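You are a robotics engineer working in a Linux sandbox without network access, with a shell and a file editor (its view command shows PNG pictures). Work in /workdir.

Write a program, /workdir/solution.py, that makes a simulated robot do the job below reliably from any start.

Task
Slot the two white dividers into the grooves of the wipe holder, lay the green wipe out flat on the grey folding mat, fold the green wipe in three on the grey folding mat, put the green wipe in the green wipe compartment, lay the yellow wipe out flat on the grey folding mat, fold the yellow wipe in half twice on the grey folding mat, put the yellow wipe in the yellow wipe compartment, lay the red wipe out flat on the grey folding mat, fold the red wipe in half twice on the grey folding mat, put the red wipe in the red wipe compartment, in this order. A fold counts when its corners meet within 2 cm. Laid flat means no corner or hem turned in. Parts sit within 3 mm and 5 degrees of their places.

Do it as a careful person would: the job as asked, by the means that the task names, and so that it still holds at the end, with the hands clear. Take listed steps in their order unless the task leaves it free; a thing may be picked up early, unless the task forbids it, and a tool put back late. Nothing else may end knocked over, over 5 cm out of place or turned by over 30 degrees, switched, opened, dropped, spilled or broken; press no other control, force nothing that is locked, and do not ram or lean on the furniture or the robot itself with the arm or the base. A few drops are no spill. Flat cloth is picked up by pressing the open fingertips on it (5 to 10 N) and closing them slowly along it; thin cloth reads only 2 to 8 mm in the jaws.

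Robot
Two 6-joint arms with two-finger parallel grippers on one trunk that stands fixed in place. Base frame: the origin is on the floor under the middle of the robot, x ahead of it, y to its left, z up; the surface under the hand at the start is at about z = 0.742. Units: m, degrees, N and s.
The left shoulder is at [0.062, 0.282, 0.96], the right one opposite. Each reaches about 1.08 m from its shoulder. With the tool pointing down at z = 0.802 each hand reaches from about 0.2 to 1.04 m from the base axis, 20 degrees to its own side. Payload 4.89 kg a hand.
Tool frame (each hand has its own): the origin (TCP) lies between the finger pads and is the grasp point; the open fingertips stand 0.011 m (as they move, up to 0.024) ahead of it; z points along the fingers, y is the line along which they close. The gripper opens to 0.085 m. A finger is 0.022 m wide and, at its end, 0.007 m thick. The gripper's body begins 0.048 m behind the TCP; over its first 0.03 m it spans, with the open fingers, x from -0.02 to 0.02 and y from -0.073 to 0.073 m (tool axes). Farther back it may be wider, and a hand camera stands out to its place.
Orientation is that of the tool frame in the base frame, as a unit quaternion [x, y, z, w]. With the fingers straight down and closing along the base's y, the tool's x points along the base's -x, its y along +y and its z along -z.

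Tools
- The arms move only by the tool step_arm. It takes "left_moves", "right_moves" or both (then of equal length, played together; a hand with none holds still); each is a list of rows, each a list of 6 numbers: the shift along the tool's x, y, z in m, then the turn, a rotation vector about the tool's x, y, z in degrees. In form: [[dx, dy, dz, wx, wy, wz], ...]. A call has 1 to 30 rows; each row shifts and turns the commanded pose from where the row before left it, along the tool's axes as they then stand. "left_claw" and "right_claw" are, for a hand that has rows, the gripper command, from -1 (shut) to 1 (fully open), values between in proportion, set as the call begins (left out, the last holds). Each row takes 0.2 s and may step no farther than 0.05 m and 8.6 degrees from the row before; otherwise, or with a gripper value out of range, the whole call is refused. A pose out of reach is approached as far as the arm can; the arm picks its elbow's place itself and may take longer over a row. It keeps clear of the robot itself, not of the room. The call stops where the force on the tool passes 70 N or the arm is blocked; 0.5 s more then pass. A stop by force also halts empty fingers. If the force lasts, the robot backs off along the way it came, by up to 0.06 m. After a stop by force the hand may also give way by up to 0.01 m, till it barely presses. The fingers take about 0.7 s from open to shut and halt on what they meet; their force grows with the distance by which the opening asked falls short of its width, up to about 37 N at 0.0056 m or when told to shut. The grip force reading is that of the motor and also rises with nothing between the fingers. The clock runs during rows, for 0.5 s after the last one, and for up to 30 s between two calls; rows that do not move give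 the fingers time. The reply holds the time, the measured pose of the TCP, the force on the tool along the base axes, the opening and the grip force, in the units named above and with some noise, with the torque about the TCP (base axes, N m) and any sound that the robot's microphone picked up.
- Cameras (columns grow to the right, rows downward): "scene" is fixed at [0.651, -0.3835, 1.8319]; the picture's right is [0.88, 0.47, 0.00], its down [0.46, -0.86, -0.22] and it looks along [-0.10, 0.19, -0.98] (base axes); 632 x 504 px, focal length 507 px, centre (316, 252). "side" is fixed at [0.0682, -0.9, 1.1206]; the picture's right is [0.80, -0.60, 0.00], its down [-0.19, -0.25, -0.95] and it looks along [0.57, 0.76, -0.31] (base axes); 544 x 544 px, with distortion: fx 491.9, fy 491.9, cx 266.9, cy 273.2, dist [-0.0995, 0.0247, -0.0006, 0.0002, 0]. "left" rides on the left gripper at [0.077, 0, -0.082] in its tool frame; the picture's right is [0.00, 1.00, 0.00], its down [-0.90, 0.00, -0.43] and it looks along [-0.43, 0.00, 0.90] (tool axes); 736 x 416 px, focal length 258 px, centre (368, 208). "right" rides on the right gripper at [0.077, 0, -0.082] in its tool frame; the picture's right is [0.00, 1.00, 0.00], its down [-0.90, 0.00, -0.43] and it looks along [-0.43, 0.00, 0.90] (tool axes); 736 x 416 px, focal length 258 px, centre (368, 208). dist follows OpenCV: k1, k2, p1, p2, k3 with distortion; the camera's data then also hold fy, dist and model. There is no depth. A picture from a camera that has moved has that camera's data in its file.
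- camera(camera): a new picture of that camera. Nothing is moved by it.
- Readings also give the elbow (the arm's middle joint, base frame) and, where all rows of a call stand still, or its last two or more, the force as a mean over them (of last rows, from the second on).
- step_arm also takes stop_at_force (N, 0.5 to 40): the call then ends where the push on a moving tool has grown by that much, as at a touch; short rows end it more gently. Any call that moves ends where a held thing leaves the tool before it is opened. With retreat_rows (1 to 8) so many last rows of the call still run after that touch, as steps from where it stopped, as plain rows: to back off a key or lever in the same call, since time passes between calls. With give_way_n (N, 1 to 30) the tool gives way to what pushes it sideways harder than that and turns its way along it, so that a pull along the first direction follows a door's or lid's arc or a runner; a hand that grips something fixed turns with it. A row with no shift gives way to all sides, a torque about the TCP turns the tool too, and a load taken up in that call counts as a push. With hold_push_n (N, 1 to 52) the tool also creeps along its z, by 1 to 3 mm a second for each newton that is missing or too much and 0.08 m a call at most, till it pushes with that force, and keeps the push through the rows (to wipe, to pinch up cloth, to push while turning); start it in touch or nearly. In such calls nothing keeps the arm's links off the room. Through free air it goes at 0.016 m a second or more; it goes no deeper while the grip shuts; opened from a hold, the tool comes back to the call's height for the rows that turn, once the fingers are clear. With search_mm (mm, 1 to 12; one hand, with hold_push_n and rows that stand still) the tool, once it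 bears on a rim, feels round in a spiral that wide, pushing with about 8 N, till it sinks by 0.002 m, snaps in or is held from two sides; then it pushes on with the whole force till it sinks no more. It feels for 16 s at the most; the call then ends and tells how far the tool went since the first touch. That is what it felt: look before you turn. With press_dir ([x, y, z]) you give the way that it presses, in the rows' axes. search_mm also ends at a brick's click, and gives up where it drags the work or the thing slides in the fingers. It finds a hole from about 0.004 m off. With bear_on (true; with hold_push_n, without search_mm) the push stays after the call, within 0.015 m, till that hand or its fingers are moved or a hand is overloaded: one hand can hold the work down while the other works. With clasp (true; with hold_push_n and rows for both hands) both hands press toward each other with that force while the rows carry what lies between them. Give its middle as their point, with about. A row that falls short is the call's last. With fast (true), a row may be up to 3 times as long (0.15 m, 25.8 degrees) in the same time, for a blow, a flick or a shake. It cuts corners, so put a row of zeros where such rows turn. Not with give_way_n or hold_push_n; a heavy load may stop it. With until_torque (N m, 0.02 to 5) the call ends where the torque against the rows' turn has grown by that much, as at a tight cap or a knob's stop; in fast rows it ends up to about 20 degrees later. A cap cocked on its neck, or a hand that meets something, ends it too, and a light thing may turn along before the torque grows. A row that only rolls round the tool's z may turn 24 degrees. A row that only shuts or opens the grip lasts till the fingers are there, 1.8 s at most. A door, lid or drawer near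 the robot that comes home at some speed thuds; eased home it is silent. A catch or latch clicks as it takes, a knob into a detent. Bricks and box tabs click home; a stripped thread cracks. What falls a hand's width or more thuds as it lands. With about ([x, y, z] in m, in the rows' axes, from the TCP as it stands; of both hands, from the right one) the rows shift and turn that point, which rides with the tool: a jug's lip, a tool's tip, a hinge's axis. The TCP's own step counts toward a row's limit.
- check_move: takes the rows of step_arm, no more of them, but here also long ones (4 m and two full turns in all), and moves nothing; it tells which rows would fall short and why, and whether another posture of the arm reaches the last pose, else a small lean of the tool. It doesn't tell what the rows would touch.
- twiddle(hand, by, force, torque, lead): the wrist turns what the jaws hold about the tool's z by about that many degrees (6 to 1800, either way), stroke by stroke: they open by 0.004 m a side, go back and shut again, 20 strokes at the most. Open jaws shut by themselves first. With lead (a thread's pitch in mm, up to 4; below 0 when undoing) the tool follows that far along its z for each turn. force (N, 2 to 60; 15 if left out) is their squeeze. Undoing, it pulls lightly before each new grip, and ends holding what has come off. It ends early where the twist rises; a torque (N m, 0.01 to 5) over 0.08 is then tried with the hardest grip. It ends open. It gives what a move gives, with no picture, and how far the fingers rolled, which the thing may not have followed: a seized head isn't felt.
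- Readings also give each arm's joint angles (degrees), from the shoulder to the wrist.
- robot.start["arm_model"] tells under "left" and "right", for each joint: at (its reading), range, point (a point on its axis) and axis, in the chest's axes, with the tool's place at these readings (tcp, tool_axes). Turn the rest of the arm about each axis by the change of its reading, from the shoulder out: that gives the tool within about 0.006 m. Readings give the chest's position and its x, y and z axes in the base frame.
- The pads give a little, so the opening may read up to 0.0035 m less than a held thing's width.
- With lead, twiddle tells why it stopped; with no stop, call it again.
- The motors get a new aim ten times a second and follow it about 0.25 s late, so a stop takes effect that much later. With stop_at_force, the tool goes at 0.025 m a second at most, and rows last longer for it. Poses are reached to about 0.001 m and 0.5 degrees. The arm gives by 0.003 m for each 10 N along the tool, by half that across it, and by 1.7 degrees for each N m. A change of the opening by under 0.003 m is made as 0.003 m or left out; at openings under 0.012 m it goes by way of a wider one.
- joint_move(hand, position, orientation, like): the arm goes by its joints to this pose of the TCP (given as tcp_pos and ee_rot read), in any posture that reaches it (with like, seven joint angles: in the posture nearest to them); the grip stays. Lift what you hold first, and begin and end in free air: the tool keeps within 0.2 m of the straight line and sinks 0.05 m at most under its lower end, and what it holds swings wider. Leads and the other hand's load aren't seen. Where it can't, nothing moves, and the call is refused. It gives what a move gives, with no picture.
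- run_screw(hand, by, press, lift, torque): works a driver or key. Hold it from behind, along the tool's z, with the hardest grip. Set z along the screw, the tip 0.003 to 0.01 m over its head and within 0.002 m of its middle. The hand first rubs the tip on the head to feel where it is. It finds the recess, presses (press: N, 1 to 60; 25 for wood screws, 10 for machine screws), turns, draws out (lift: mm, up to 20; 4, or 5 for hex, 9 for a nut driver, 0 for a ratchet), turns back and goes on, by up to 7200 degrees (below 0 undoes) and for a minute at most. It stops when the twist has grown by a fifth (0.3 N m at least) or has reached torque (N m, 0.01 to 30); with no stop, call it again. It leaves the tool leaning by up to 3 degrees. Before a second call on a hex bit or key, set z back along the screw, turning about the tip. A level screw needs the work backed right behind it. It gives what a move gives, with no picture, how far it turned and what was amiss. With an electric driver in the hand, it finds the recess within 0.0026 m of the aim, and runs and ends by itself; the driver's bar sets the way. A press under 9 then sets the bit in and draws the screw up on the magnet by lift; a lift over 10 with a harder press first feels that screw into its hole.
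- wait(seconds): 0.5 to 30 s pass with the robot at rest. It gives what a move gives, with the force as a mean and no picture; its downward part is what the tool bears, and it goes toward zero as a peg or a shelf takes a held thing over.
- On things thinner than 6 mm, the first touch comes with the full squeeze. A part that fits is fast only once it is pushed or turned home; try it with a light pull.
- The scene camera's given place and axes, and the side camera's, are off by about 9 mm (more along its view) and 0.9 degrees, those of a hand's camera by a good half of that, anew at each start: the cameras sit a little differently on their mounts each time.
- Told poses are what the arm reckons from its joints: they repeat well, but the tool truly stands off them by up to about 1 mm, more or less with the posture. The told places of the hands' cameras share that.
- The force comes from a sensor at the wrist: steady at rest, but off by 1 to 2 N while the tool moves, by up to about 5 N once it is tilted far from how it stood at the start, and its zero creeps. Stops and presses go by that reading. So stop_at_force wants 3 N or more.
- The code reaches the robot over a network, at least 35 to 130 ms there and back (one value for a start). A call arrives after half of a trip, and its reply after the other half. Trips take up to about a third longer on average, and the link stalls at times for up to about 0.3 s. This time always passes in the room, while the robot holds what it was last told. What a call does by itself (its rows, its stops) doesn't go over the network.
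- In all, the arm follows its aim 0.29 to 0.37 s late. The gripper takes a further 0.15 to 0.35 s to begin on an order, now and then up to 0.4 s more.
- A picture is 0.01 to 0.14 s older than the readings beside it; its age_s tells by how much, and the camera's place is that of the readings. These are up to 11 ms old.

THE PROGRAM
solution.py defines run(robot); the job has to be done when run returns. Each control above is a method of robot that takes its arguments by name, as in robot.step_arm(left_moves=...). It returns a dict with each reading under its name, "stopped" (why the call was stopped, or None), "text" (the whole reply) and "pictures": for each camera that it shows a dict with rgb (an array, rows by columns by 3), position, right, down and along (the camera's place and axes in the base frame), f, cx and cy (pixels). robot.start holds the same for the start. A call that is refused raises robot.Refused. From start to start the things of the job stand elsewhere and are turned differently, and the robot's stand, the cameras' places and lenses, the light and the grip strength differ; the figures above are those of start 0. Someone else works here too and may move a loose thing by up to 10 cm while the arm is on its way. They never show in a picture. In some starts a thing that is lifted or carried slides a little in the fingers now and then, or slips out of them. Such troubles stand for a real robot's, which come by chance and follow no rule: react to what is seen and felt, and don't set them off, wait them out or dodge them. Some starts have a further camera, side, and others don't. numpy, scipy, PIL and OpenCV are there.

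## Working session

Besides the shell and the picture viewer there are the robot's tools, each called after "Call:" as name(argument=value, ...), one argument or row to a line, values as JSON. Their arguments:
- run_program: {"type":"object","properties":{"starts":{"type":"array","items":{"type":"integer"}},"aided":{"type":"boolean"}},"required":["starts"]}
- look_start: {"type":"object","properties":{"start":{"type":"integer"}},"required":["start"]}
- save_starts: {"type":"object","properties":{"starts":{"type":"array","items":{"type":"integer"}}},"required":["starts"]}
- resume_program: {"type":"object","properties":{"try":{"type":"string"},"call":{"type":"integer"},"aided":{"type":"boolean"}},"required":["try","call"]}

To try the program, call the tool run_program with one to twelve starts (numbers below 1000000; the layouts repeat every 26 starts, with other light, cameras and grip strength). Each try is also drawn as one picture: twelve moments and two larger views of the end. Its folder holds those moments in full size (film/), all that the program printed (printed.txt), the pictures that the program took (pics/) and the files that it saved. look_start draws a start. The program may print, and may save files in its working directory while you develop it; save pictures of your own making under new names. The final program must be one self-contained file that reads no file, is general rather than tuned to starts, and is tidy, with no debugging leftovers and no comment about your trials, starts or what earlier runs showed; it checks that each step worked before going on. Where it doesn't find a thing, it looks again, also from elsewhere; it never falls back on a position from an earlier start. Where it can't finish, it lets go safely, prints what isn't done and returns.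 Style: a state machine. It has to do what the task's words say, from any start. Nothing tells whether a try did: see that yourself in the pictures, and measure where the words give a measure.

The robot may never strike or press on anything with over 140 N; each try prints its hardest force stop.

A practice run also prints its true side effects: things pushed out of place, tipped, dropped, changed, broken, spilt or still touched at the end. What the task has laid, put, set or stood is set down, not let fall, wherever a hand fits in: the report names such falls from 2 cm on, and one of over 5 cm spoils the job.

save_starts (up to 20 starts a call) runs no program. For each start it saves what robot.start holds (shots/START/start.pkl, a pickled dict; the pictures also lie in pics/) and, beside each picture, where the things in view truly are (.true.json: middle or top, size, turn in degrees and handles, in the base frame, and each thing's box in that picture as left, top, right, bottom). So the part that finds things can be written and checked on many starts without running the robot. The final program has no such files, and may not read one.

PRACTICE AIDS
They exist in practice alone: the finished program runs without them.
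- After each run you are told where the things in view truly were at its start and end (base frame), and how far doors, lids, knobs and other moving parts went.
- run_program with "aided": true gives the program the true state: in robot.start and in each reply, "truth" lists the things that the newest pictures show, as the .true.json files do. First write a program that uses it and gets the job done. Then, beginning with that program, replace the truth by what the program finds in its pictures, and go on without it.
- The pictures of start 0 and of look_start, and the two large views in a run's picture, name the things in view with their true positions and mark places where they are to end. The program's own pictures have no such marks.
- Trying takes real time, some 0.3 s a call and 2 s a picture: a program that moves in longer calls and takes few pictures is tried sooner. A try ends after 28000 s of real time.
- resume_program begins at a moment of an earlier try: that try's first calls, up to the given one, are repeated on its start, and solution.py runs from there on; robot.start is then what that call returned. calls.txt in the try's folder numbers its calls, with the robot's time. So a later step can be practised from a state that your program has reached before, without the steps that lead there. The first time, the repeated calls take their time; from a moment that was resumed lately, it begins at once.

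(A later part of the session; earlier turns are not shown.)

```bash
cd /workdir && wc -l src/*.py dev/*.py && cat src/a_head.py src/dbg.py src/b_motion.py
```

```text
   51 src/a_head.py
  170 src/b_motion.py
  111 src/c_camera.py
  160 src/d_survey.py
   46 src/dbg.py
  104 src/e_cell.py
  122 src/f_dividers.py
  111 src/g_shape.py
  143 src/h_cloth.py
   86 src/i_flat.py
   61 dev/base0.py
   24 dev/e1.py
   30 dev/e2.py
   32 dev/e3.py
    9 dev/e4.py
   60 dev/e5.py
   37 dev/e6.py
   40 dev/e7.py
   19 dev/e8.py
   88 dev/e9.py
    1 dev/guard.py
   11 dev/load.py
   16 dev/mont.py
   16 dev/restore.py
    5 dev/snaps.py
   14 dev/strip.py
   16 dev/tops.py
   32 dev/x_common.py
   17 dev/xp.py
 1632 total
"""Slots two dividers into a wipe holder, then flattens, folds and stows three wipes."""
from dataclasses import dataclass, replace

import cv2
import numpy as np
from scipy import ndimage
from scipy.optimize import least_squares
from scipy.spatial.transform import Rotation

HANDS = ("left", "right")
SIDE = {"left": 1.0, "right": -1.0}
OTHER = {"left": "right", "right": "left"}
UP = np.array([0.0, 0.0, 1.0])


class StepFailed(Exception):
    """A step did not give the result that it should."""


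def unit(v):
    v = np.asarray(v, float)
    return v / max(np.linalg.norm(v), 1e-9)


def dist(a, b):
    return float(np.linalg.norm(np.asarray(a) - np.asarray(b)))


def perp(v):
    return np.array([-v[1], v[0]])


def cross(a, b):
    return a[0] * b[1] - a[1] * b[0]


def heading(v):
    return float(np.degrees(np.arctan2(v[1], v[0])))


def toward(degrees):
    return np.array([np.cos(np.radians(degrees)), np.sin(np.radians(degrees))])


def wrap(degrees, period=360.0):
    return (degrees + period / 2) % period - period / 2


def at(xy, z):
    return np.array([xy[0], xy[1], z], float)


import time, pickle, os, sys, json  #DBG
np.set_printoptions(precision=4, suppress=True, linewidth=200)
T0 = time.time()
def log(*a):
    with open('log.txt', 'a') as f: print(f'[{time.time()-T0:5.0f}]', *a, file=f)
NCALL = [0]
def dbg_move(arms, part, t_real, t_sim, options):
    L = arms.reading
    for t in L.get('truth') or []:
        if t['name'].endswith('wipe'): TRUTH[t['name']] = t
    s = ' '.join(f"{h[0]} {L[h+'_tcp_pos']} e{1000*dist(L[h+'_tcp_pos'],part[h][-1].pos):.0f} F{L[h+'_force']} o{L[h+'_opening']}" for h in part)
    extra = [l for l in L['text'].split('\n') if not (l.startswith(('t:', 'left_', 'right_', 'chest', 'truth')) or 'joints allow' in l)]
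    log(f"  t={L['t']:.1f} ({L['t']-t_sim:.1f}s, real {time.time()-t_real:.1f})", s, options or '', (L['stopped'] or '')[:110], [e[:200] for e in extra if not L['stopped'] or e[:30] not in L['stopped']] or '')
def truth_of(reply, name):
    return [t for t in (reply.get('truth') or []) if t['name'] == name]
def save_img(name, rgb):
    cv2.imwrite(name + '.jpg', np.ascontiguousarray(rgb[..., ::-1]), [cv2.IMWRITE_JPEG_QUALITY, 92])
def save_pkl(name, obj):
    pickle.dump(obj, open(name + '.pkl', 'wb'))
TRUTH = {}
NLOOK = [0]
def dbg_look(cell, view, reply):
    NLOOK[0] += 1
    TRUTH.pop('white divider', None)
    for t in reply.get('truth') or []:
        if t['name'] == 'white divider': TRUTH.setdefault(t['name'], []).append(t)
        else: TRUTH[t['name']] = t
    pic = dict(view.picture); pic['rgb'] = np.asarray(reply['pictures'][view.name]['rgb'])
    save_pkl(f'look{NLOOK[0]:03d}_{view.name}', {'pic': pic, 'name': view.name, 'error': cell.errors[view.name], 'gains': cell.gains[view.name], 'truth': dict(TRUTH), 'mat': cell.mat and (cell.mat.origin, cell.mat.turn), 'holder': cell.holder and (cell.holder.origin, cell.holder.turn), 't': cell.arms.reading['t']})
    log('look', NLOOK[0], view.name)
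def dbg_wipe(cell, colour, tag):
    t = TRUTH.get(colour + ' wipe')
    if t:
        c = np.array(t['own_corners'])
        log('TRUTH', tag, colour, 'open', t['lies_open'], 'top', t['top_z'], 'sides', [round(dist(c[i], c[(i+1) % 4]), 3) for i in range(4)], (c - at(cell.mat.origin, 0.741)).round(3).tolist())
def guarded(f):
    def g(robot):
        try: f(robot)
        except Exception:
            import traceback; log(traceback.format_exc()); print('EXC', traceback.format_exc()[-200:])
    return g
NSNAP = [0]
def snap(robot, hand, crop=True):
    p = np.asarray(robot.camera(camera=hand)['pictures'][hand]['rgb']); NSNAP[0] += 1
    save_img(f'snap{NSNAP[0]:02d}', p[110:340, 208:528] if crop else p)

# ---------------------------------------------------------------- arms

FULL_OPENING = 0.085
TIP = 0.024                 # fingertips ahead of the TCP with the jaws nearly shut
TOOL_LENGTH = 0.242         # wrist centre to TCP
WRIST_LINK = 0.100
WRIST_OFFSET = 0.134        # wrist centre beside the plane of the arm
ARM_SPAN = 0.812            # upper arm and forearm, almost stretched


@dataclass(frozen=True)
class Pose:
    """A TCP pose. The hand camera faces along `yaw`; `lean` is the horizontal
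    direction in which the fingers point, its length their angle from the vertical."""
    pos: np.ndarray
    yaw: float = 0.0
    lean: tuple = (0.0, 0.0)

    @property
    def axes(self):
        tilt = Rotation.from_rotvec([self.lean[1], -self.lean[0], 0.0], degrees=True)
        turn = Rotation.from_euler("z", self.yaw, degrees=True)
        return (tilt * turn).as_matrix() @ np.diag([-1.0, 1.0, -1.0])

    @property
    def tip(self):
        return self.pos + TIP * self.axes[:, 2]

    @staticmethod
    def with_tip(tip, yaw=0.0, lean=(0.0, 0.0)):
        pose = Pose(np.asarray(tip, float), yaw, tuple(lean))
        return pose.shifted(-TIP * pose.axes[:, 2])

    @staticmethod
    def from_axes(pos, axes, near_yaw):
        z = axes[:, 2]
        lean = unit(z[:2]) * np.degrees(np.arccos(np.clip(-z[2], -1, 1)))
        turn = Pose(pos, 0.0, lean).axes.T @ axes
        yaw = -np.degrees(np.arctan2(turn[1, 0], turn[0, 0]))
        return Pose(np.array(pos, float), near_yaw + wrap(yaw - near_yaw), tuple(lean))

    def shifted(self, by):
        return replace(self, pos=self.pos + np.asarray(by, float))

    def raised(self, by):
        return self.shifted(by * UP)

    def at_height(self, z):
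        return replace(self, pos=at(self.pos, z))

    def blend(self, other, t):
        lean = (1 - t) * np.asarray(self.lean) + t * np.asarray(other.lean)
        return Pose((1 - t) * self.pos + t * other.pos, (1 - t) * self.yaw + t * other.yaw, tuple(lean))

    def angle_to(self, other):
        return float(np.hypot(self.yaw - other.yaw, dist(self.lean, other.lean)))


def eased(poses, rows):
    if rows == 1:
        return poses
    table = np.array([[*p.pos, p.yaw, *p.lean] for p in poses])
    table = np.pad(table, ((rows - 1, rows - 1), (0, 0)), mode="edge")
    means = np.lib.stride_tricks.sliding_window_view(table, rows, axis=0).mean(axis=-1)
    return [Pose(m[:3], m[3], tuple(m[4:])) for m in means]


def claw_for(opening):
    return float(np.clip(2 * opening / FULL_OPENING - 1, -1, 1))


class Arms:
    """Turns paths of poses into step_arm calls and keeps track of the commanded poses."""

    def __init__(self, robot):
        self.robot = robot
        self.reading = robot.start
        chest = np.array(robot.start["chest position"])
        self.shoulder = {h: chest + robot.start["arm_model"][h]["point"][0] for h in HANDS}
        self.aim = {h: self.measured(h) for h in HANDS}

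    def measured(self, hand):
        axes = Rotation.from_quat(self.reading[hand + "_ee_rot"]).as_matrix()
        joints = self.reading[hand + "_joint angles"]
        return Pose.from_axes(self.reading[hand + "_tcp_pos"], axes, SIDE[hand] * (joints[-1] - joints[0]))

    def opening(self, hand):
        return self.reading[hand + "_opening"]

    def force(self, hand):
        return np.array(self.reading.get(hand + "_mean force", self.reading[hand + "_force"]))

    def links(self, hand, pose):
        """The wrist centre, the end of the forearm and the heading of the arm's plane."""
        z = pose.axes[:, 2]
        centre = pose.pos - TOOL_LENGTH * z
        out = (centre - self.shoulder[hand])[:2]
        offset = np.degrees(np.arcsin(min(1.0, WRIST_OFFSET / np.linalg.norm(out))))
        azimuth = heading(out) + SIDE[hand] * offset
        normal = at(perp(toward(azimuth)), 0.0)
        forearm_end = centre - WRIST_LINK * unit(np.cross(z, normal)) + SIDE[hand] * WRIST_OFFSET * normal
        return centre, forearm_end, azimuth

    def spare_reach(self, hand, pose):
        """How far the pose is inside the arm's reach (m); below zero it is out of reach."""
        _, forearm_end, azimuth = self.links(hand, pose)
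        span = dist(forearm_end, self.shoulder[hand])
        return min(ARM_SPAN - span, span - 0.17, (165.0 - abs(pose.yaw - azimuth)) / 100)

    def within_reach(self, hand, pose, level=False, spare=0.012):
        """The pose, leaned outward about the fingertips as far as the reach asks for.
        With `level` it leans only about the closing line, so both fingertips stay equally high."""
        out = unit((pose.pos - self.shoulder[hand])[:2])
        if level:
            out = toward(pose.yaw) * np.sign(out @ toward(pose.yaw))
        tries = [Pose.with_tip(pose.tip, pose.yaw, np.asarray(pose.lean) + angle * out) for angle in range(0, 46, 3)]
        fitting = [p for p in tries if self.spare_reach(hand, p) >= spare]
        return fitting[0] if fitting else max(tries, key=lambda p: self.spare_reach(hand, p))

    def move(self, paths, step=0.048, opening=None, rest=0, ease=1, **options):
        """Leads one or both hands through their poses; returns why it was stopped, or None.
        `ease` spreads each change of speed over so many rows, which keeps a hanging cloth from swinging."""
        paths = {h: [p] if isinstance(p, Pose) else list(p) for h, p in paths.items()}
        turn_step = 24.0 if options.get("fast") else 8.3
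        poses = {h: [self.aim[h]] for h in paths}
        for goals in zip(*paths.values()):
            legs = [(h, poses[h][-1], goal) for h, goal in zip(paths, goals)]
            count = max(max(dist(a.pos, b.pos) / step, a.angle_to(b) / turn_step) for _, a, b in legs)
            count = max(1, int(np.ceil(count)))
            for h, a, b in legs:
                poses[h] += [a.blend(b, k / count) for k in range(1, count + 1)]
        for h in paths:
            poses[h] = eased(poses[h], ease) + [poses[h][-1]] * rest
        total = len(next(iter(poses.values()))) - 1
        for first in range(0, total, 30):
            part = {h: poses[h][first:first + 31] for h in paths}
            call = {h + "_moves": [self._row(a, b) for a, b in zip(p, p[1:])] for h, p in part.items()}
            if opening is not None:
                call.update({h + "_claw": claw_for(opening) for h in paths})
            t_real, t_sim = time.time(), self.reading["t"]  #DBG
            self.reading = self.robot.step_arm(**call, **options)
            dbg_move(self, part, t_real, t_sim, options)  #DBG
            for h in paths:
                self._track(h, part[h][-1], pressing=bool(options.keys() & {"hold_push_n", "stop_at_force"}))
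            if self.reading["stopped"]:
                return self.reading["stopped"]
        return None

    def grip(self, hands, opening, rest=0, **options):
        return self.move({h: self.aim[h] for h in hands}, opening=opening, rest=rest, **options)

    def wait(self, seconds):
        self.reading = self.robot.wait(seconds=seconds)

    def _track(self, hand, wanted, pressing):
        """Where the arm did not get to its aim, the robot goes on from where the tool stands."""
        actual = self.measured(hand)
        if pressing:
            along = actual.axes[:, 2]
            actual = actual.shifted(0.0003 * max(0.0, -self.force(hand) @ along) * along)
        arrived = dist(actual.pos, wanted.pos) < 0.0012 and actual.angle_to(wanted) < 0.7
        self.aim[hand] = wanted if arrived else actual

    @staticmethod
    def _row(a, b):
        shift = a.axes.T @ (b.pos - a.pos)
        turn = Rotation.from_matrix(a.axes.T @ b.axes).as_rotvec(degrees=True)
        return [round(float(v), 6) for v in (*shift, *turn)]
```

```bash
cd /workdir && cat src/c_camera.py src/e_cell.py src/g_shape.py
```

```text
# ---------------------------------------------------------------- cameras

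MAT_Z = 0.741
CELL = 0.001                # metres per pixel of a top view
FINGER_SHADE = np.array([(0, 416), (0, 400), (175, 325), (250, 247), (292, 247), (292, 300), (262, 380),
                         (474, 380), (444, 300), (444, 247), (492, 247), (565, 325), (736, 400), (736, 416)])


class View:
    """A picture with its camera. `error` holds the camera's shift and turn on its mount,
    in its own axes, and the share by which its focal length is off."""

    def __init__(self, name, picture, error):
        self.name, self.picture, self.rgb = name, picture, np.asarray(picture["rgb"])
        told = np.column_stack([picture[k] for k in ("right", "down", "along")])
        self.axes = told @ Rotation.from_rotvec(error[3:6]).as_matrix()
        self.position = np.asarray(picture["position"]) + told @ error[:3]
        self.centre = np.array([picture["cx"], picture["cy"]]) - 0.5
        self.focal = picture["f"] * (1 + error[6])

    def with_error(self, error):
        return View(self.name, self.picture, error)

    def project(self, points):
        local = (np.asarray(points) - self.position) @ self.axes
        return self.centre + self.focal * local[..., :2] / np.maximum(local[..., 2:], 1e-3)

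    def rays(self, pixels):
        flat = (np.asarray(pixels, float) - self.centre) / self.focal
        return np.concatenate([flat, np.ones_like(flat[..., :1])], axis=-1) @ self.axes.T

    def on_plane(self, pixels, z):
        rays = self.rays(pixels)
        return self.position + rays * (np.asarray(z)[..., None] - self.position[2]) / rays[..., 2:]

    def clear(self):
        """1 where the picture shows the room, 0 where the hand's own open fingers are."""
        mask = np.ones(self.rgb.shape[:2], np.float32)
        if self.name in HANDS:
            cv2.fillPoly(mask, [FINGER_SHADE.astype(np.int32)], 0.0)
        return mask

    def sample(self, image, points):
        pixels = self.project(points).astype(np.float32)
        return cv2.remap(np.asarray(image, np.float32), pixels[..., 0], pixels[..., 1], cv2.INTER_LINEAR)


@dataclass(frozen=True)
class Frame:
    """A place and a turn (degrees) on the table."""
    origin: np.ndarray
    turn: float = 0.0

    def direction(self, local):
        local = np.asarray(local, float)
        return local[..., :1] * toward(self.turn) + local[..., 1:2] * toward(self.turn + 90)

    def place(self, local):
        return self.origin + self.direction(local)

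    def local(self, points):
        shift = np.asarray(points)[..., :2] - self.origin
        return np.stack([shift @ toward(self.turn), shift @ toward(self.turn + 90)], axis=-1)


class TopView:
    """A picture redrawn as seen from straight above; columns run along x and rows along y."""

    def __init__(self, view, middle, half, z=MAT_Z, cell=CELL):
        self.view, self.cell = view, cell
        self.corner = np.asarray(middle, float)[:2] - half
        steps = np.arange(int(2 * half / cell)) * cell
        x, y = np.meshgrid(self.corner[0] + steps, self.corner[1] + steps)
        self.grid = np.dstack([x, y, np.full_like(x, z)])
        self.rgb = view.sample(view.rgb, self.grid)
        self.seen = view.sample(view.clear(), self.grid) > 0.99

    def to_table(self, pixels):
        return self.corner + np.asarray(pixels, float) * self.cell

    def to_pixels(self, points):
        return (np.asarray(points)[..., :2] - self.corner) / self.cell

    def covered_by(self, frame, half_size):
        return np.all(np.abs(frame.local(self.grid)) <= half_size, axis=-1)


def lifted(points, z):
    points = np.asarray(points, float)
    return np.concatenate([points, np.full_like(points[..., :1], z)], axis=-1)


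def rectangle(middle, half_size):
    return np.asarray(middle) + np.array([(-1, -1), (1, -1), (1, 1), (-1, 1)]) * np.asarray(half_size)


def find_edges(view, image, points, outward, z, reach, contrast):
    """Looks along `outward` from each point for a rise of the image; gives the pixels and which were found."""
    steps = np.linspace(-reach, reach, 2 * int(reach / 0.0004) + 1)
    lines = lifted(points[:, None] + outward[:, None] * steps[:, None], z)
    profile = view.sample(image, lines)
    slope = ndimage.gaussian_filter1d(profile, 2.5, axis=1, order=1, mode="nearest")
    best = np.clip(slope.argmax(axis=1), 1, len(steps) - 2)
    rows = np.arange(len(points))
    before, peak, after = (slope[rows, best + k] for k in (-1, 0, 1))
    offset = steps[best] + (steps[1] - steps[0]) * 0.5 * (after - before) / np.maximum(2 * peak - before - after, 1e-6)
    rise = profile[rows, np.minimum(best + 6, len(steps) - 1)] - profile[rows, np.maximum(best - 6, 0)]
    found = (view.sample(view.clear(), lines).min(axis=1) > 0.99) & (rise > contrast) & (np.abs(offset) < reach)
    return view.project(lifted(points + outward * offset[:, None], z)), found


# ---------------------------------------------------------------- the work cell

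TRAVEL_Z = 0.90             # a TCP at this height clears everything on the table


class Cell:
    """The arms and the cameras, with what is known of the holder and the mat."""

    def __init__(self, robot):
        self.robot = robot
        self.arms = Arms(robot)
        self.errors = {name: np.zeros(7) for name in ("scene", *HANDS)}
        self.gains = {name: np.ones(3) for name in self.errors}
        self.holder = self.mat = None

    def look(self, camera):
        reply = self.robot.camera(camera=camera)
        picture = dict(reply["pictures"][camera])
        picture["rgb"] = np.asarray(picture["rgb"], np.float32) * self.gains[camera].astype(np.float32)
        view = View(camera, picture, self.errors[camera])
        dbg_look(self, view, reply)  #DBG
        return view

    def travel(self, goals, opening=FULL_OPENING):
        """Takes empty hands to their goals, by way of a height that is clear."""
        arms = self.arms
        low = {h: arms.aim[h].raised(max(0.0, TRAVEL_Z - 0.04 - arms.aim[h].pos[2])) for h in goals}
        if any(dist(low[h].pos, arms.aim[h].pos) > 0.02 for h in goals):
            arms.move({h: arms.within_reach(h, low[h]) for h in goals}, step=0.1, fast=True)
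        paths = {}
        for h, goal in goals.items():
            over = [p.at_height(max(p.pos[2], TRAVEL_Z)) for p in (arms.aim[h], goal)]
            paths[h] = [arms.within_reach(h, p) for p in over] + [goal]
        for _ in range(2):
            arms.move(paths, step=0.13, opening=opening, fast=True)
            if all(dist(arms.measured(h).pos, goals[h].pos) < 0.008 for h in goals):
                return
            paths = goals
        raise StepFailed("a hand did not get to its place")

    def parked(self, hand):
        """A pose beside the mat, out of the other hand's way."""
        middle = self.mat.origin if self.mat else (0.55, 0.0)
        return Pose(np.array([0.48, middle[1] + SIDE[hand] * 0.42, 1.05]))

    def viewpoint(self, hand, target, height, yaw=0.0, z=MAT_Z):
        """The pose whose camera, `height` above the target, has it in the middle of its clear field."""
        shift = 0.077 - 0.19 * height
        pose = Pose(at(np.asarray(target)[:2] + shift * toward(yaw), z + height - 0.082), yaw)
        return self.arms.within_reach(hand, pose)

    def survey(self):
        """Finds the holder and the mat, and calibrates the cameras on their edges."""
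        self.travel({h: self.parked(h) for h in HANDS})
        views = self._first_sight()
        holder, mat = self.holder, self.mat
        rounds = [(mat.origin, 0.45, 0.0, holder.place((-0.03, 0.0)), 0.36, 0.0),
                  (mat.place((0.0, -0.08)), 0.30, -80.0, holder.place((-0.01, -0.08)), 0.24, -90.0),
                  (mat.place((-0.04, 0.06)), 0.26, 60.0, holder.place((-0.01, -0.02)), 0.22, 90.0)]
        for left_target, left_height, left_yaw, right_target, right_height, right_yaw in rounds:
            self.travel({"left": self.viewpoint("left", left_target, left_height, left_yaw),
                         "right": self.viewpoint("right", right_target, right_height, right_yaw)})
            views += [self.look(h) for h in HANDS]
        holder = find_holder(views[-5]) or holder
        mat = find_mat(views[-6]) or mat
        sightings = []
        for view in views:
            guesses = (self.holder, self.mat) if view.name == "scene" else (holder, mat)
            for marks, guess in zip((HOLDER_MARKS, MAT_MARKS), guesses):
                _, pixels, found = marks.trace(view, guess)
                if found.sum() >= 12:
                    sightings.append((view, marks, pixels, found))
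        holder, mat, errors, misfit = adjust(sightings, holder, mat)
        log('survey', holder, mat, {k: (v * 1000).round(1).tolist() for k, v in errors.items()}, misfit, [(v.name[0], int(f.sum())) for v, _, _, f in sightings])  #DBG
        if misfit > 0.001 or not set(HANDS) <= set(errors):
            raise StepFailed("the pictures of the holder and the mat do not agree")
        self.holder, self.mat = holder, mat
        self.errors.update(errors)
        for name in self.gains:
            self._balance([v.with_error(self.errors[name]) for v in views if v.name == name])

    def _first_sight(self):
        """A rough idea of the holder and the mat: from the scene camera, else from the hands'."""
        views = [self.look("scene")]
        self.holder, self.mat = find_holder(views[0]), find_mat(views[0])
        if self.holder and self.mat:
            return views
        for hand, y in (("right", -0.35), ("right", -0.1), ("left", 0.1), ("left", 0.35)):
            self.travel({hand: self.viewpoint(hand, (0.6, y), 0.5), OTHER[hand]: self.parked(OTHER[hand])})
            view = self.look(hand)
            self.holder, self.mat = self.holder or find_holder(view), self.mat or find_mat(view)
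            if self.holder and self.mat:
                return []
        raise StepFailed("the holder or the mat was not found")

    def _balance(self, views):
        """Takes out a camera's colour cast, with the grey mat as the reference."""
        tops = [TopView(view, self.mat.origin, 0.15, cell=0.005) for view in views]
        grey = np.concatenate([top.rgb[top.seen] for top in tops] or [np.zeros((0, 3))])
        if len(grey) > 200:
            grey = np.median(grey, axis=0)
            self.gains[views[0].name] *= grey.mean() / grey * MAT_TINT


# ---------------------------------------------------------------- the outline of a wipe

WIPE_SIDE = 0.275


@dataclass
class Corner:
    """A point of an outline where two straight stretches meet."""
    point: np.ndarray
    edges: tuple            # unit vectors along the two stretches, away from the point
    lengths: tuple          # how far each of them stays straight
    angle: float
    blunt: float            # how far the outline stays behind the point


def line_through(points):
    middle = points.mean(axis=0)
    along = np.linalg.svd(points - middle, full_matrices=False)[2][0]
    return middle, along * np.sign(along @ (points[-1] - points[0]))


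def meeting(first, second):
    (p, u), (q, v) = first, second
    return p + u * cross(q - p, v) / cross(u, v)


class Shape:
    """The outline of a wipe on the table, anticlockwise, with a point every millimetre."""

    def __init__(self, outline):
        outline = ndimage.gaussian_filter1d(np.asarray(outline, float), 1.5, axis=0, mode="wrap")
        if cv2.contourArea(outline.astype(np.float32), oriented=True) < 0:
            outline = outline[::-1]
        loop = np.vstack([outline, outline[:1]])
        run = np.r_[0.0, np.cumsum(np.linalg.norm(np.diff(loop, axis=0), axis=1))]
        steps = np.arange(0.0, run[-1], 0.001)
        self.points = np.c_[np.interp(steps, run, loop[:, 0]), np.interp(steps, run, loop[:, 1])]
        self._millimetres = (1000 * self.points).astype(np.float32)
        moments = cv2.moments(self._millimetres)
        self.area = moments["m00"] * 1e-6
        self.middle = np.array([moments["m10"], moments["m01"]]) / moments["m00"] / 1000

    def depth(self, point):
        """How far the point is inside the outline; below zero it is outside."""
        return cv2.pointPolygonTest(self._millimetres, tuple(1000.0 * np.asarray(point[:2])), True) / 1000

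    def stretch(self, index, first, last):
        """The points from `first` to `last` millimetres on from a point; negative counts backward."""
        way = 1 if last >= first else -1
        return self.points[(index + np.arange(first, last + way, way)) % len(self.points)]

    def inward(self, index, span=12):
        ends = self.stretch(index, -span, span)
        return perp(unit(ends[-1] - ends[0]))

    def corners(self):
        before = self.points - np.roll(self.points, 20, axis=0)
        after = np.roll(self.points, -20, axis=0) - self.points
        bend = np.degrees(np.arctan2(cross(before.T, after.T), (before * after).sum(axis=1)))
        peaks = np.flatnonzero((bend > 35) & (bend == ndimage.maximum_filter1d(bend, 41, mode="wrap")))
        corners = []
        for index in peaks:
            lines = [line_through(self.stretch(index, 10 * way, 50 * way)) for way in (1, -1)]
            angle = np.degrees(np.arccos(np.clip(lines[0][1] @ lines[1][1], -1, 1)))
            if 25 < angle < 140:
                point = meeting(*lines)
                reaches = [self._straight(index, way, point) for way in (1, -1)]
                corners.append(Corner(point, tuple(line[1] for line in lines), tuple(reaches), angle, -self.depth(point)))
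        return corners

    def frame_corners(self):
        """The corners, anticlockwise, of the quadrilateral that the middle parts of four sides make."""
        corners = cv2.boxPoints(cv2.minAreaRect(self._millimetres)) / 1000.0
        if cross(corners[1] - corners[0], corners[2] - corners[1]) < 0:
            corners = corners[::-1]
        for band in (0.03, 0.012):
            lines = []
            for a, b in zip(corners, np.roll(corners, -1, axis=0)):
                along, aside = (self.points - a) @ unit(b - a) / dist(a, b), cross(unit(b - a), (self.points - a).T)
                chosen = np.flatnonzero((np.abs(along - 0.5) < 0.36) & (np.abs(aside) < band))
                lines.append(line_through(self.points[chosen]) if len(chosen) > 20 else (a, unit(b - a)))
            corners = np.array([meeting(lines[k - 1], lines[k]) for k in range(4)])
        return corners

    def _straight(self, index, way, start):
        length = 0.0
        for last in range(30, 300, 5):
            points = self.stretch(index, 8 * way, last * way)
            sway = cross(unit(points[-1] - start), (points - start).T)
            if np.abs(sway).max() > 0.004 + 0.02 * last / 1000:
                break
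            length = dist(points[-1], start)
        return length


def wipe_shape(view, colour, holder, near=None, half=0.36):
    """The outline of a wipe outside the holder, and whether all of it is in view; or (None, False)."""
    top = whole_table(view) if near is None else TopView(view, near, half)
    tray = Frame(holder.place(HOLDER_MIDDLE), holder.turn)
    rim = view.on_plane(view.project(top.grid), RIM_Z)
    hidden = top.covered_by(tray, HOLDER_HALF) | np.all(np.abs(tray.local(rim)) < HOLDER_HALF, axis=-1)
    smooth = cv2.GaussianBlur(top.rgb, (0, 0), 0.001 / top.cell)
    mask = colour_mask(smooth, colour, {"green": 0.2, "yellow": 0.36, "red": 0.3}[colour]) & top.seen & ~hidden
    found = outlines(opened(closed(opened(mask, 0.0021 / top.cell), 0.004 / top.cell), 0.0021 / top.cell))
    if not found or cv2.contourArea(found[0]) * top.cell ** 2 < 0.003:
        return None, False
    border = grown(~np.pad(top.seen, 1), 3)[1:-1, 1:-1]
    cut = border[found[0][:, 1].astype(int), found[0][:, 0].astype(int)].mean()
    return Shape(top.to_table(found[0])), cut < 0.01
```

```bash
cd /workdir && cat src/h_cloth.py src/i_flat.py dev/e9.py
```

```text
# ---------------------------------------------------------------- handling cloth

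PLY = 0.001                 # thickness of one layer
BITE = 0.034                # how much cloth a pinch gathers
EDGE_GAP = 0.005            # from the outer finger to the edge of the cloth
PINCH_PUSH = 7.0
HELD = 0.0005               # the jaws read more than this with cloth between them
FINGER = 0.007              # thickness of a fingertip


def tip_shortfall(opening):
    """How far the fingertips stand back from their shut position at this opening."""
    return 0.0567 - np.sqrt(0.057 ** 2 - (opening / 2 - 0.006) ** 2)


@dataclass(frozen=True)
class Grip:
    """A pinch across an edge of a wipe. The inner finger stays where it is set down on the cloth;
    the outer one runs along the mat and gathers all layers against it."""
    edge: np.ndarray
    inward: np.ndarray
    yaw: float
    layers: int = 1
    lean: float = 0.0       # about the closing line, the fingers pointing along the yaw

    @property
    def anchor(self):
        return self.edge + BITE * self.inward

    def pose(self, opening):
        drop = (self.layers + 1) * PLY
        tilt = np.degrees(drop / (BITE + EDGE_GAP + FINGER))
        height = MAT_Z + drop / 2 - tip_shortfall(opening) + 0.011 * abs(np.sin(np.radians(self.lean)))
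        lean = tilt * self.inward + self.lean * toward(self.yaw)
        return Pose.with_tip(at(self.anchor - opening / 2 * self.inward, height), self.yaw, lean)


def spreading_lean(apart):
    """Hands that work close together lean away from each other."""
    return float(np.interp(apart, (0.10, 0.23), (30.0, 0.0)))


class Cloth:
    """What the hands do with a wipe."""

    def __init__(self, cell):
        self.cell, self.arms = cell, cell.arms

    def holds(self, hands):
        return all(self.arms.opening(h) > HELD for h in hands)

    def pinch(self, grips):
        arms, opening = self.arms, BITE + EDGE_GAP
        poses = {h: arms.within_reach(h, grip.pose(opening), level=True) for h, grip in grips.items()}
        goals = {h: self.cell.parked(h) for h in HANDS} | {h: pose.raised(0.045) for h, pose in poses.items()}
        self.cell.travel(goals, opening=opening)
        if arms.move({h: pose.raised(0.003) for h, pose in poses.items()}, step=0.022):
            raise StepFailed("a hand met something above the wipe")
        arms.grip(grips, None, rest=2, hold_push_n=PINCH_PUSH)
        for share in (2 / 3, 1 / 3, 0.0):
            follow = {h: arms.aim[h].shifted(at(grip.inward * opening / 6, 0.0)) for h, grip in grips.items()}
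            arms.move(follow, opening=share * opening, hold_push_n=PINCH_PUSH)
        if max(arms.opening(h) for h in grips) > 0.003:
            arms.grip(grips, 0.0)
        if not self.holds(grips):
            raise StepFailed("the pinch did not catch the wipe")

    def carry(self, paths, **options):
        """Leads the holding hands through their poses."""
        arms = self.arms
        stopped = arms.move({h: [arms.within_reach(h, p) for p in path] for h, path in paths.items()}, **options)
        if not self.holds(paths):
            raise StepFailed("the wipe slipped from the fingers")
        if stopped and "stop_at_force" not in options:
            raise StepFailed("a hand met something on its way")

    def smooth_off(self, ways, layers):
        """Lets go, and strokes the gathered edge flat with the hind finger."""
        arms, opening = self.arms, P['open']
        arms.grip(ways, opening)
        dbg_wipe(self.cell, P['colour'], 'opened')  #DBG
        paths = {}
        for h, way in ways.items():
            here = arms.aim[h]
            level = here.raised(MAT_Z + (layers + P['gap']) * PLY - tip_shortfall(opening) - here.tip[2])
            reach = opening / 2 + BITE + 0.006
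            paths[h] = [level, level.shifted(at(reach * way, 0.0)), level.shifted(at(reach * way, 0.05))]
        arms.move({h: [arms.within_reach(h, p, level=True) for p in path] for h, path in paths.items()}, step=0.014)

    def draw_out(self, hand):
        """Hangs the wipe from one hand and draws it over the table's edge, aslant across the mat."""
        mat, here = self.cell.mat, self.arms.aim[hand]
        start, end = mat.place((-0.21, -0.10)), mat.place((0.10, 0.15))
        way = unit(end - start)
        yaw = heading(way) - 90
        self.carry({hand: [Pose.with_tip(at(here.tip, MAT_Z + 0.30), here.yaw),
                           Pose.with_tip(at(start, MAT_Z + 0.38), yaw)]}, ease=4)
        self.carry({hand: [Pose.with_tip(at(start, MAT_Z + 0.30), yaw),
                           Pose.with_tip(at(end, MAT_Z + 0.010), yaw)]}, step=0.04, ease=4)
        self.smooth_off({hand: way}, 4)

    def spread(self):
        """Hangs the wipe taut between both hands and draws it over the table's edge onto the mat."""
        mat, arms = self.cell.mat, self.arms

        def poses(width, lean, *places):
            middle = 0.012 + max(0.0, width / 2 - 0.13)
            yaws = {h: mat.turn - 90 * SIDE[h] for h in HANDS}
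            return {h: [Pose.with_tip(at(mat.place((x, middle + SIDE[h] * width / 2)), MAT_Z + z), yaws[h],
                                      lean * toward(yaws[h])) for x, z in places] for h in HANDS}

        width = dist(arms.aim["left"].tip, arms.aim["right"].tip)
        lean = spreading_lean(width)
        paths = poses(width, lean, (-0.12, 0.30), (-0.215, 0.30))
        self.carry({h: [arms.aim[h].raised(0.10)] + paths[h] for h in HANDS}, ease=3)
        self.carry(poses(0.37, lean, (-0.215, 0.30)), step=0.01, stop_at_force=3)
        width = dist(arms.aim["left"].tip, arms.aim["right"].tip) - 0.006
        log('width', width); dbg_wipe(self.cell, P['colour'], 'taut')  #DBG
        self.carry(poses(width, spreading_lean(width), (-0.215, 0.20), (-0.08, 0.12), (0.105, 0.006)), step=0.035, ease=4)
        self.smooth_off({h: toward(mat.turn) for h in HANDS}, 1)

    def stroke(self, hand, start, end, layers=1):
        """Strokes just above the cloth with the shut fingers, which lays down what stands up."""
        yaw = wrap(heading(end - start) + 90, 180)
        first, last = (Pose.with_tip(at(p, MAT_Z + (layers + 2.5) * PLY), yaw) for p in (start, end))
        path = [self.arms.within_reach(hand, p) for p in (first.raised(0.04), first, last, last.raised(0.04))]
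        self.cell.travel({hand: path[0], OTHER[hand]: self.cell.parked(OTHER[hand])}, opening=0.0)
        self.arms.move({hand: path[1:]}, step=0.016)

    def turn_over(self, grips, targets, layers):
        """Leads the pinched edge in an arc till it would lie flat on the targets, and lets go there."""
        paths, ways = {}, {}
        for h, grip in grips.items():
            ways[h] = unit(targets[h] - grip.edge)
            start, end = self.arms.aim[h].tip[:2], targets[h] - (BITE + P['short']) * ways[h]
            radius, lean = dist(start, end) / 2, grip.lean * toward(grip.yaw)
            paths[h] = [Pose.with_tip(at((start + end) / 2 - np.cos(a) * (end - start) / 2,
                                         MAT_Z + (layers + 5) * PLY + P['arc'] * radius * np.sin(a)), grip.yaw, lean)
                        for a in np.linspace(0.0, np.pi, 9)[1:]]
        self.carry(paths, step=0.025)
        dbg_wipe(self.cell, P['colour'], 'carried')  #DBG
        self.smooth_off(ways, layers)

# ---------------------------------------------------------------- laying a wipe out flat

class Sheet:
    """A wipe's outline, compared with the quadrilateral that its sides make."""

    def __init__(self, shape):
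        self.shape, self.corners = shape, shape.frame_corners()
        following = np.roll(self.corners, -1, axis=0)
        self.sides = np.linalg.norm(following - self.corners, axis=1)
        self.middle = self.corners.mean(axis=0)
        self.missing = np.array([-shape.depth(c) for c in self.corners])
        self.dents = np.array([max(-shape.depth(a + t * (b - a)) for t in np.linspace(0.15, 0.85, 15))
                               for a, b in zip(self.corners, following)])
        diagonals = np.linalg.norm(self.corners[:2] - self.corners[2:], axis=1)
        self.skew = abs(diagonals[0] - diagonals[1])

    def is_open(self):
        return self.sides.min() > 0.85 * WIPE_SIDE and np.ptp(self.sides) < 0.025 and self.dents.max() < 0.015

    def is_flat(self):
        return (self.is_open() and np.ptp(self.sides) < 0.014 and self.skew < 0.02
                and self.dents.max() < 0.007 and self.missing.max() < 0.010)

    def in_frame(self, frame):
        """The corners in the order near right, far right, far left, near left."""
        first = np.argmin(frame.local(self.corners).sum(axis=1))
        return np.roll(self.corners, -first, axis=0)


def squareness(corner):
    """From 0 to 1: how much a corner of the outline looks like one of the wipe's own."""
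    angle = np.exp(-0.5 * ((corner.angle - 90) / 9) ** 2)
    sharp = np.exp(-0.5 * (max(0.0, corner.blunt - 0.004) / 0.005) ** 2)
    return float(angle * sharp * np.interp(min(corner.lengths), (0.0, 0.05), (0.3, 1.0)))


@dataclass(frozen=True)
class Hold:
    """A place on the outline where a hand may pinch; `along` is the way of the edge there."""
    point: np.ndarray
    inward: np.ndarray
    along: np.ndarray


def corner_hold(corner, side, distance=None):
    along = corner.edges[side]
    return Hold(corner.point + (P['hold'] if distance is None else distance) * along, perp(along) * (1, -1)[side], along)


def pair_grips(first, second, mat):
    """Shares two holds out to the hands, so that spreading turns the wipe over where it can."""
    options = []
    for left, right in ((first, second), (second, first)):
        line = wrap(heading(left.point - right.point) - mat.turn - 90)
        turned_over = sum(np.sign(cross(hold.inward, left.point - right.point)) for hold in (left, right))
        options.append((abs(line) - 12 * turned_over, left, right, line))
    _, left, right, line = min(options, key=lambda option: option[0])
    lean, grips = spreading_lean(dist(left.point, right.point)), {}
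    for h, hold in (("left", left), ("right", right)):
        facing = mat.turn + line - 90 * SIDE[h]
        grips[h] = Grip(hold.point, hold.inward, facing + wrap(heading(hold.along) - facing, 180), lean=lean)
    return grips


def spreading_choices(shape, mat):
    """Pairs of holds by which the wipe may be spread, each with a score."""
    corners = [c for c in shape.corners() if squareness(c) > 0.15]
    for k, a in enumerate(corners):
        for b in corners[:k]:
            way, apart = unit(b.point - a.point), dist(a.point, b.point)
            if apart < WIPE_SIDE + 0.025:
                sides = [int(np.argmax([edge @ w for edge in c.edges])) for c, w in ((a, way), (b, -way))]
                facing = min(a.edges[sides[0]] @ way, -b.edges[sides[1]] @ way)
                score = squareness(a) * squareness(b) * np.interp(facing, (-0.3, 0.9), (0.4, 1.0))
                yield score * (1.0 if sides[0] != sides[1] else 0.7), corner_hold(a, sides[0]), corner_hold(b, sides[1])
        for side, length in enumerate(a.lengths):
            length = min(length, WIPE_SIDE)
            yield (0.45 * squareness(a) * length / WIPE_SIDE, corner_hold(a, side),
                   corner_hold(a, side, length - 0.025))
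        for index in range(0, len(shape.points), 15):
            hold = Hold(shape.points[index], shape.inward(index), perp(shape.inward(index)))
            way, apart = unit(hold.point - a.point), dist(hold.point, a.point)
            side = int(np.argmax([edge @ way for edge in a.edges]))
            if apart < WIPE_SIDE and abs(hold.along @ way) > 0.5 and shape.depth(hold.point + BITE * hold.inward) > 0.008:
                yield 0.1 * squareness(a) * apart / WIPE_SIDE, corner_hold(a, side), hold

P = dict(open=0.05, gap=3.5, short=0.004, arc=0.75, hold=0.018, inset=0.03)
def observe(cell, colour, tag, hand='left'):
    cell.travel({hand: cell.viewpoint(hand, cell.mat.origin, 0.45), OTHER[hand]: cell.parked(OTHER[hand])})
    v = cell.look(hand); dbg_wipe(cell, colour, tag)
    return wipe_shape(v, colour, cell.holder, cell.mat.origin)[0]

def clear_of_holder(cell, p):
    return (np.abs(cell.holder.local(p) - HOLDER_MIDDLE) - HOLDER_HALF).max() > 0.045

def recover(cell):
    arms = cell.arms
    hs = [h for h in HANDS if arms.aim[h].pos[2] < 1.0 or arms.opening(h) < 0.02]
    held = [h for h in hs if HELD < arms.opening(h) < 0.02]
    if held and max(arms.aim[h].tip[2] for h in held) > MAT_Z + 0.05:
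        h = held[0]; o = OTHER[h]
        arms.grip([o], 0.05); arms.move({o: arms.aim[o].shifted([0, SIDE[o] * 0.1, 0.05])}); cell.travel({o: cell.parked(o)}); Cloth(cell).draw_out(h)
    elif hs: arms.grip(hs, 0.04)

def single(cell, cloth, sh, hand, rng):
    cs = sorted(sh.corners(), key=lambda c: -squareness(c) - 0.5 * rng.random())
    for c in cs:
        if c.angle > 60 and c.blunt < 0.012:
            hold = corner_hold(c, int(np.argmax(c.lengths)), 0.03)
            if clear_of_holder(cell, hold.point): break
    else:
        i = int(np.argmax(np.linalg.norm(sh.points - sh.middle, axis=1))); hold = Hold(sh.points[i], unit(sh.middle - sh.points[i]), perp(unit(sh.middle - sh.points[i])))
    az = heading(hold.point - cell.arms.shoulder[hand][:2])
    cloth.pinch({hand: Grip(hold.point, hold.inward, az + wrap(heading(hold.along) - az, 180), 2)})
    cloth.draw_out(hand)

def flatten(cell, cloth, colour, rng):
    stroked = 0
    for it in range(12):
        sh = observe(cell, colour, f'obs{it}')
        try:
            if sh is None or dist(sh.middle, cell.mat.origin) > 0.2:
                c = np.array(TRUTH[colour + ' wipe']['centre'][:2]); hand = 'left'
                cell.travel({hand: cell.viewpoint(hand, c, 0.33, heading(c - cell.arms.shoulder[hand][:2]))})
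                sh, _ = wipe_shape(cell.look(hand), colour, cell.holder, c, 0.25)
                log('ACT fetch'); single(cell, cloth, sh, hand, rng); continue
            s = Sheet(sh)
            log('SHEET', s.sides.round(3), 'miss', s.missing.round(3), 'dent', s.dents.round(3), round(s.skew, 3))
            if s.is_flat(): return s
            if s.is_open() and stroked < 1 and 0.010 <= s.missing.max() < 0.035:
                stroked += 1
                for c, m in zip(s.corners, s.missing):
                    if m > 0.007:
                        d = unit(c - s.middle); log('ACT stroke', m)
                        cloth.stroke('left' if cell.mat.local(c)[1] > 0 else 'right', c - (2 * m + 0.035) * d, c + 0.008 * d)
                continue
            stroked = 0; best = None
            for score, a, b in spreading_choices(sh, cell.mat):
                if dist(a.point, b.point) < 0.11 or not (clear_of_holder(cell, a.point) and clear_of_holder(cell, b.point)): continue
                g = pair_grips(a, b, cell.mat)
                flips = sum(np.sign(cross(g[h].inward, g['left'].edge - g['right'].edge)) for h in HANDS)
                score *= (0.85 + 0.3 * rng.random()) * (0.8 + 0.1 * flips)
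                if best is None or score > best[0]: best = (score, g, flips)
            if best is None: log('ACT single'); single(cell, cloth, sh, 'left', rng); continue
            log('ACT spread', round(best[0], 2), 'flips', best[2], [(cell.mat.local(g.edge).round(3), round(g.yaw)) for g in best[1].values()])
            cloth.pinch(best[1]); cloth.spread()
        except StepFailed as e:
            log('FAILED', e); recover(cell)

def fold(cell, cloth, a, b, ta, tb, layers, inset):
    """a, b: carried corners (left, right); ta, tb: their targets"""
    u, w = unit(b - a), unit(tb - ta); n = perp(u) * np.sign(perp(u) @ (ta - a))
    grips = {'left': Grip(a + inset * u, n, heading(u), layers, spreading_lean(dist(a, b) - 2 * inset)), 'right': Grip(b - inset * u, n, heading(-u), layers, spreading_lean(dist(a, b) - 2 * inset))}
    cloth.pinch(grips); dbg_wipe(cell, P['colour'], 'pinched')
    cloth.turn_over(grips, {'left': ta + inset * w, 'right': tb - inset * w}, 2 * layers)

def run(robot):
    k = int(os.getcwd().split('start')[-1]); rng = np.random.default_rng(0)
    colour = P['colour'] = ['green', 'yellow', 'red'][k % 3]
    P['inset'] = [0.018, 0.045][k % 2]
    cell = Cell(robot); cell.survey(); cloth = Cloth(cell)
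    if colour + ' wipe' not in TRUTH: cell.travel({h: cell.parked(h) for h in HANDS}); cell.look('scene')
    s = flatten(cell, cloth, colour, rng)
    if not s: return
    nr, fr, fl, nl = s.in_frame(cell.mat)
    fold(cell, cloth, fl, fr, nl, nr, 1, P['inset'])
    s = Sheet(observe(cell, colour, 'fold1')); log('SHEET', s.sides.round(3), 'miss', s.missing.round(3), 'dent', s.dents.round(3))
    nr, fr, fl, nl = s.in_frame(cell.mat)
    e = nr + 0.055 * unit(fr - nr); t = nl + 0.055 * unit(fl - nl)
    g = {'right': Grip(e, perp(unit(fr - nr)), heading(fr - nr), 2)}
    cloth.pinch(g); dbg_wipe(cell, colour, 'pinched'); cloth.turn_over(g, {'right': t}, 4)
    s = Sheet(observe(cell, colour, 'fold2')); log('SHEET', s.sides.round(3), 'miss', s.missing.round(3), 'dent', s.dents.round(3))
run = guarded(run)
```

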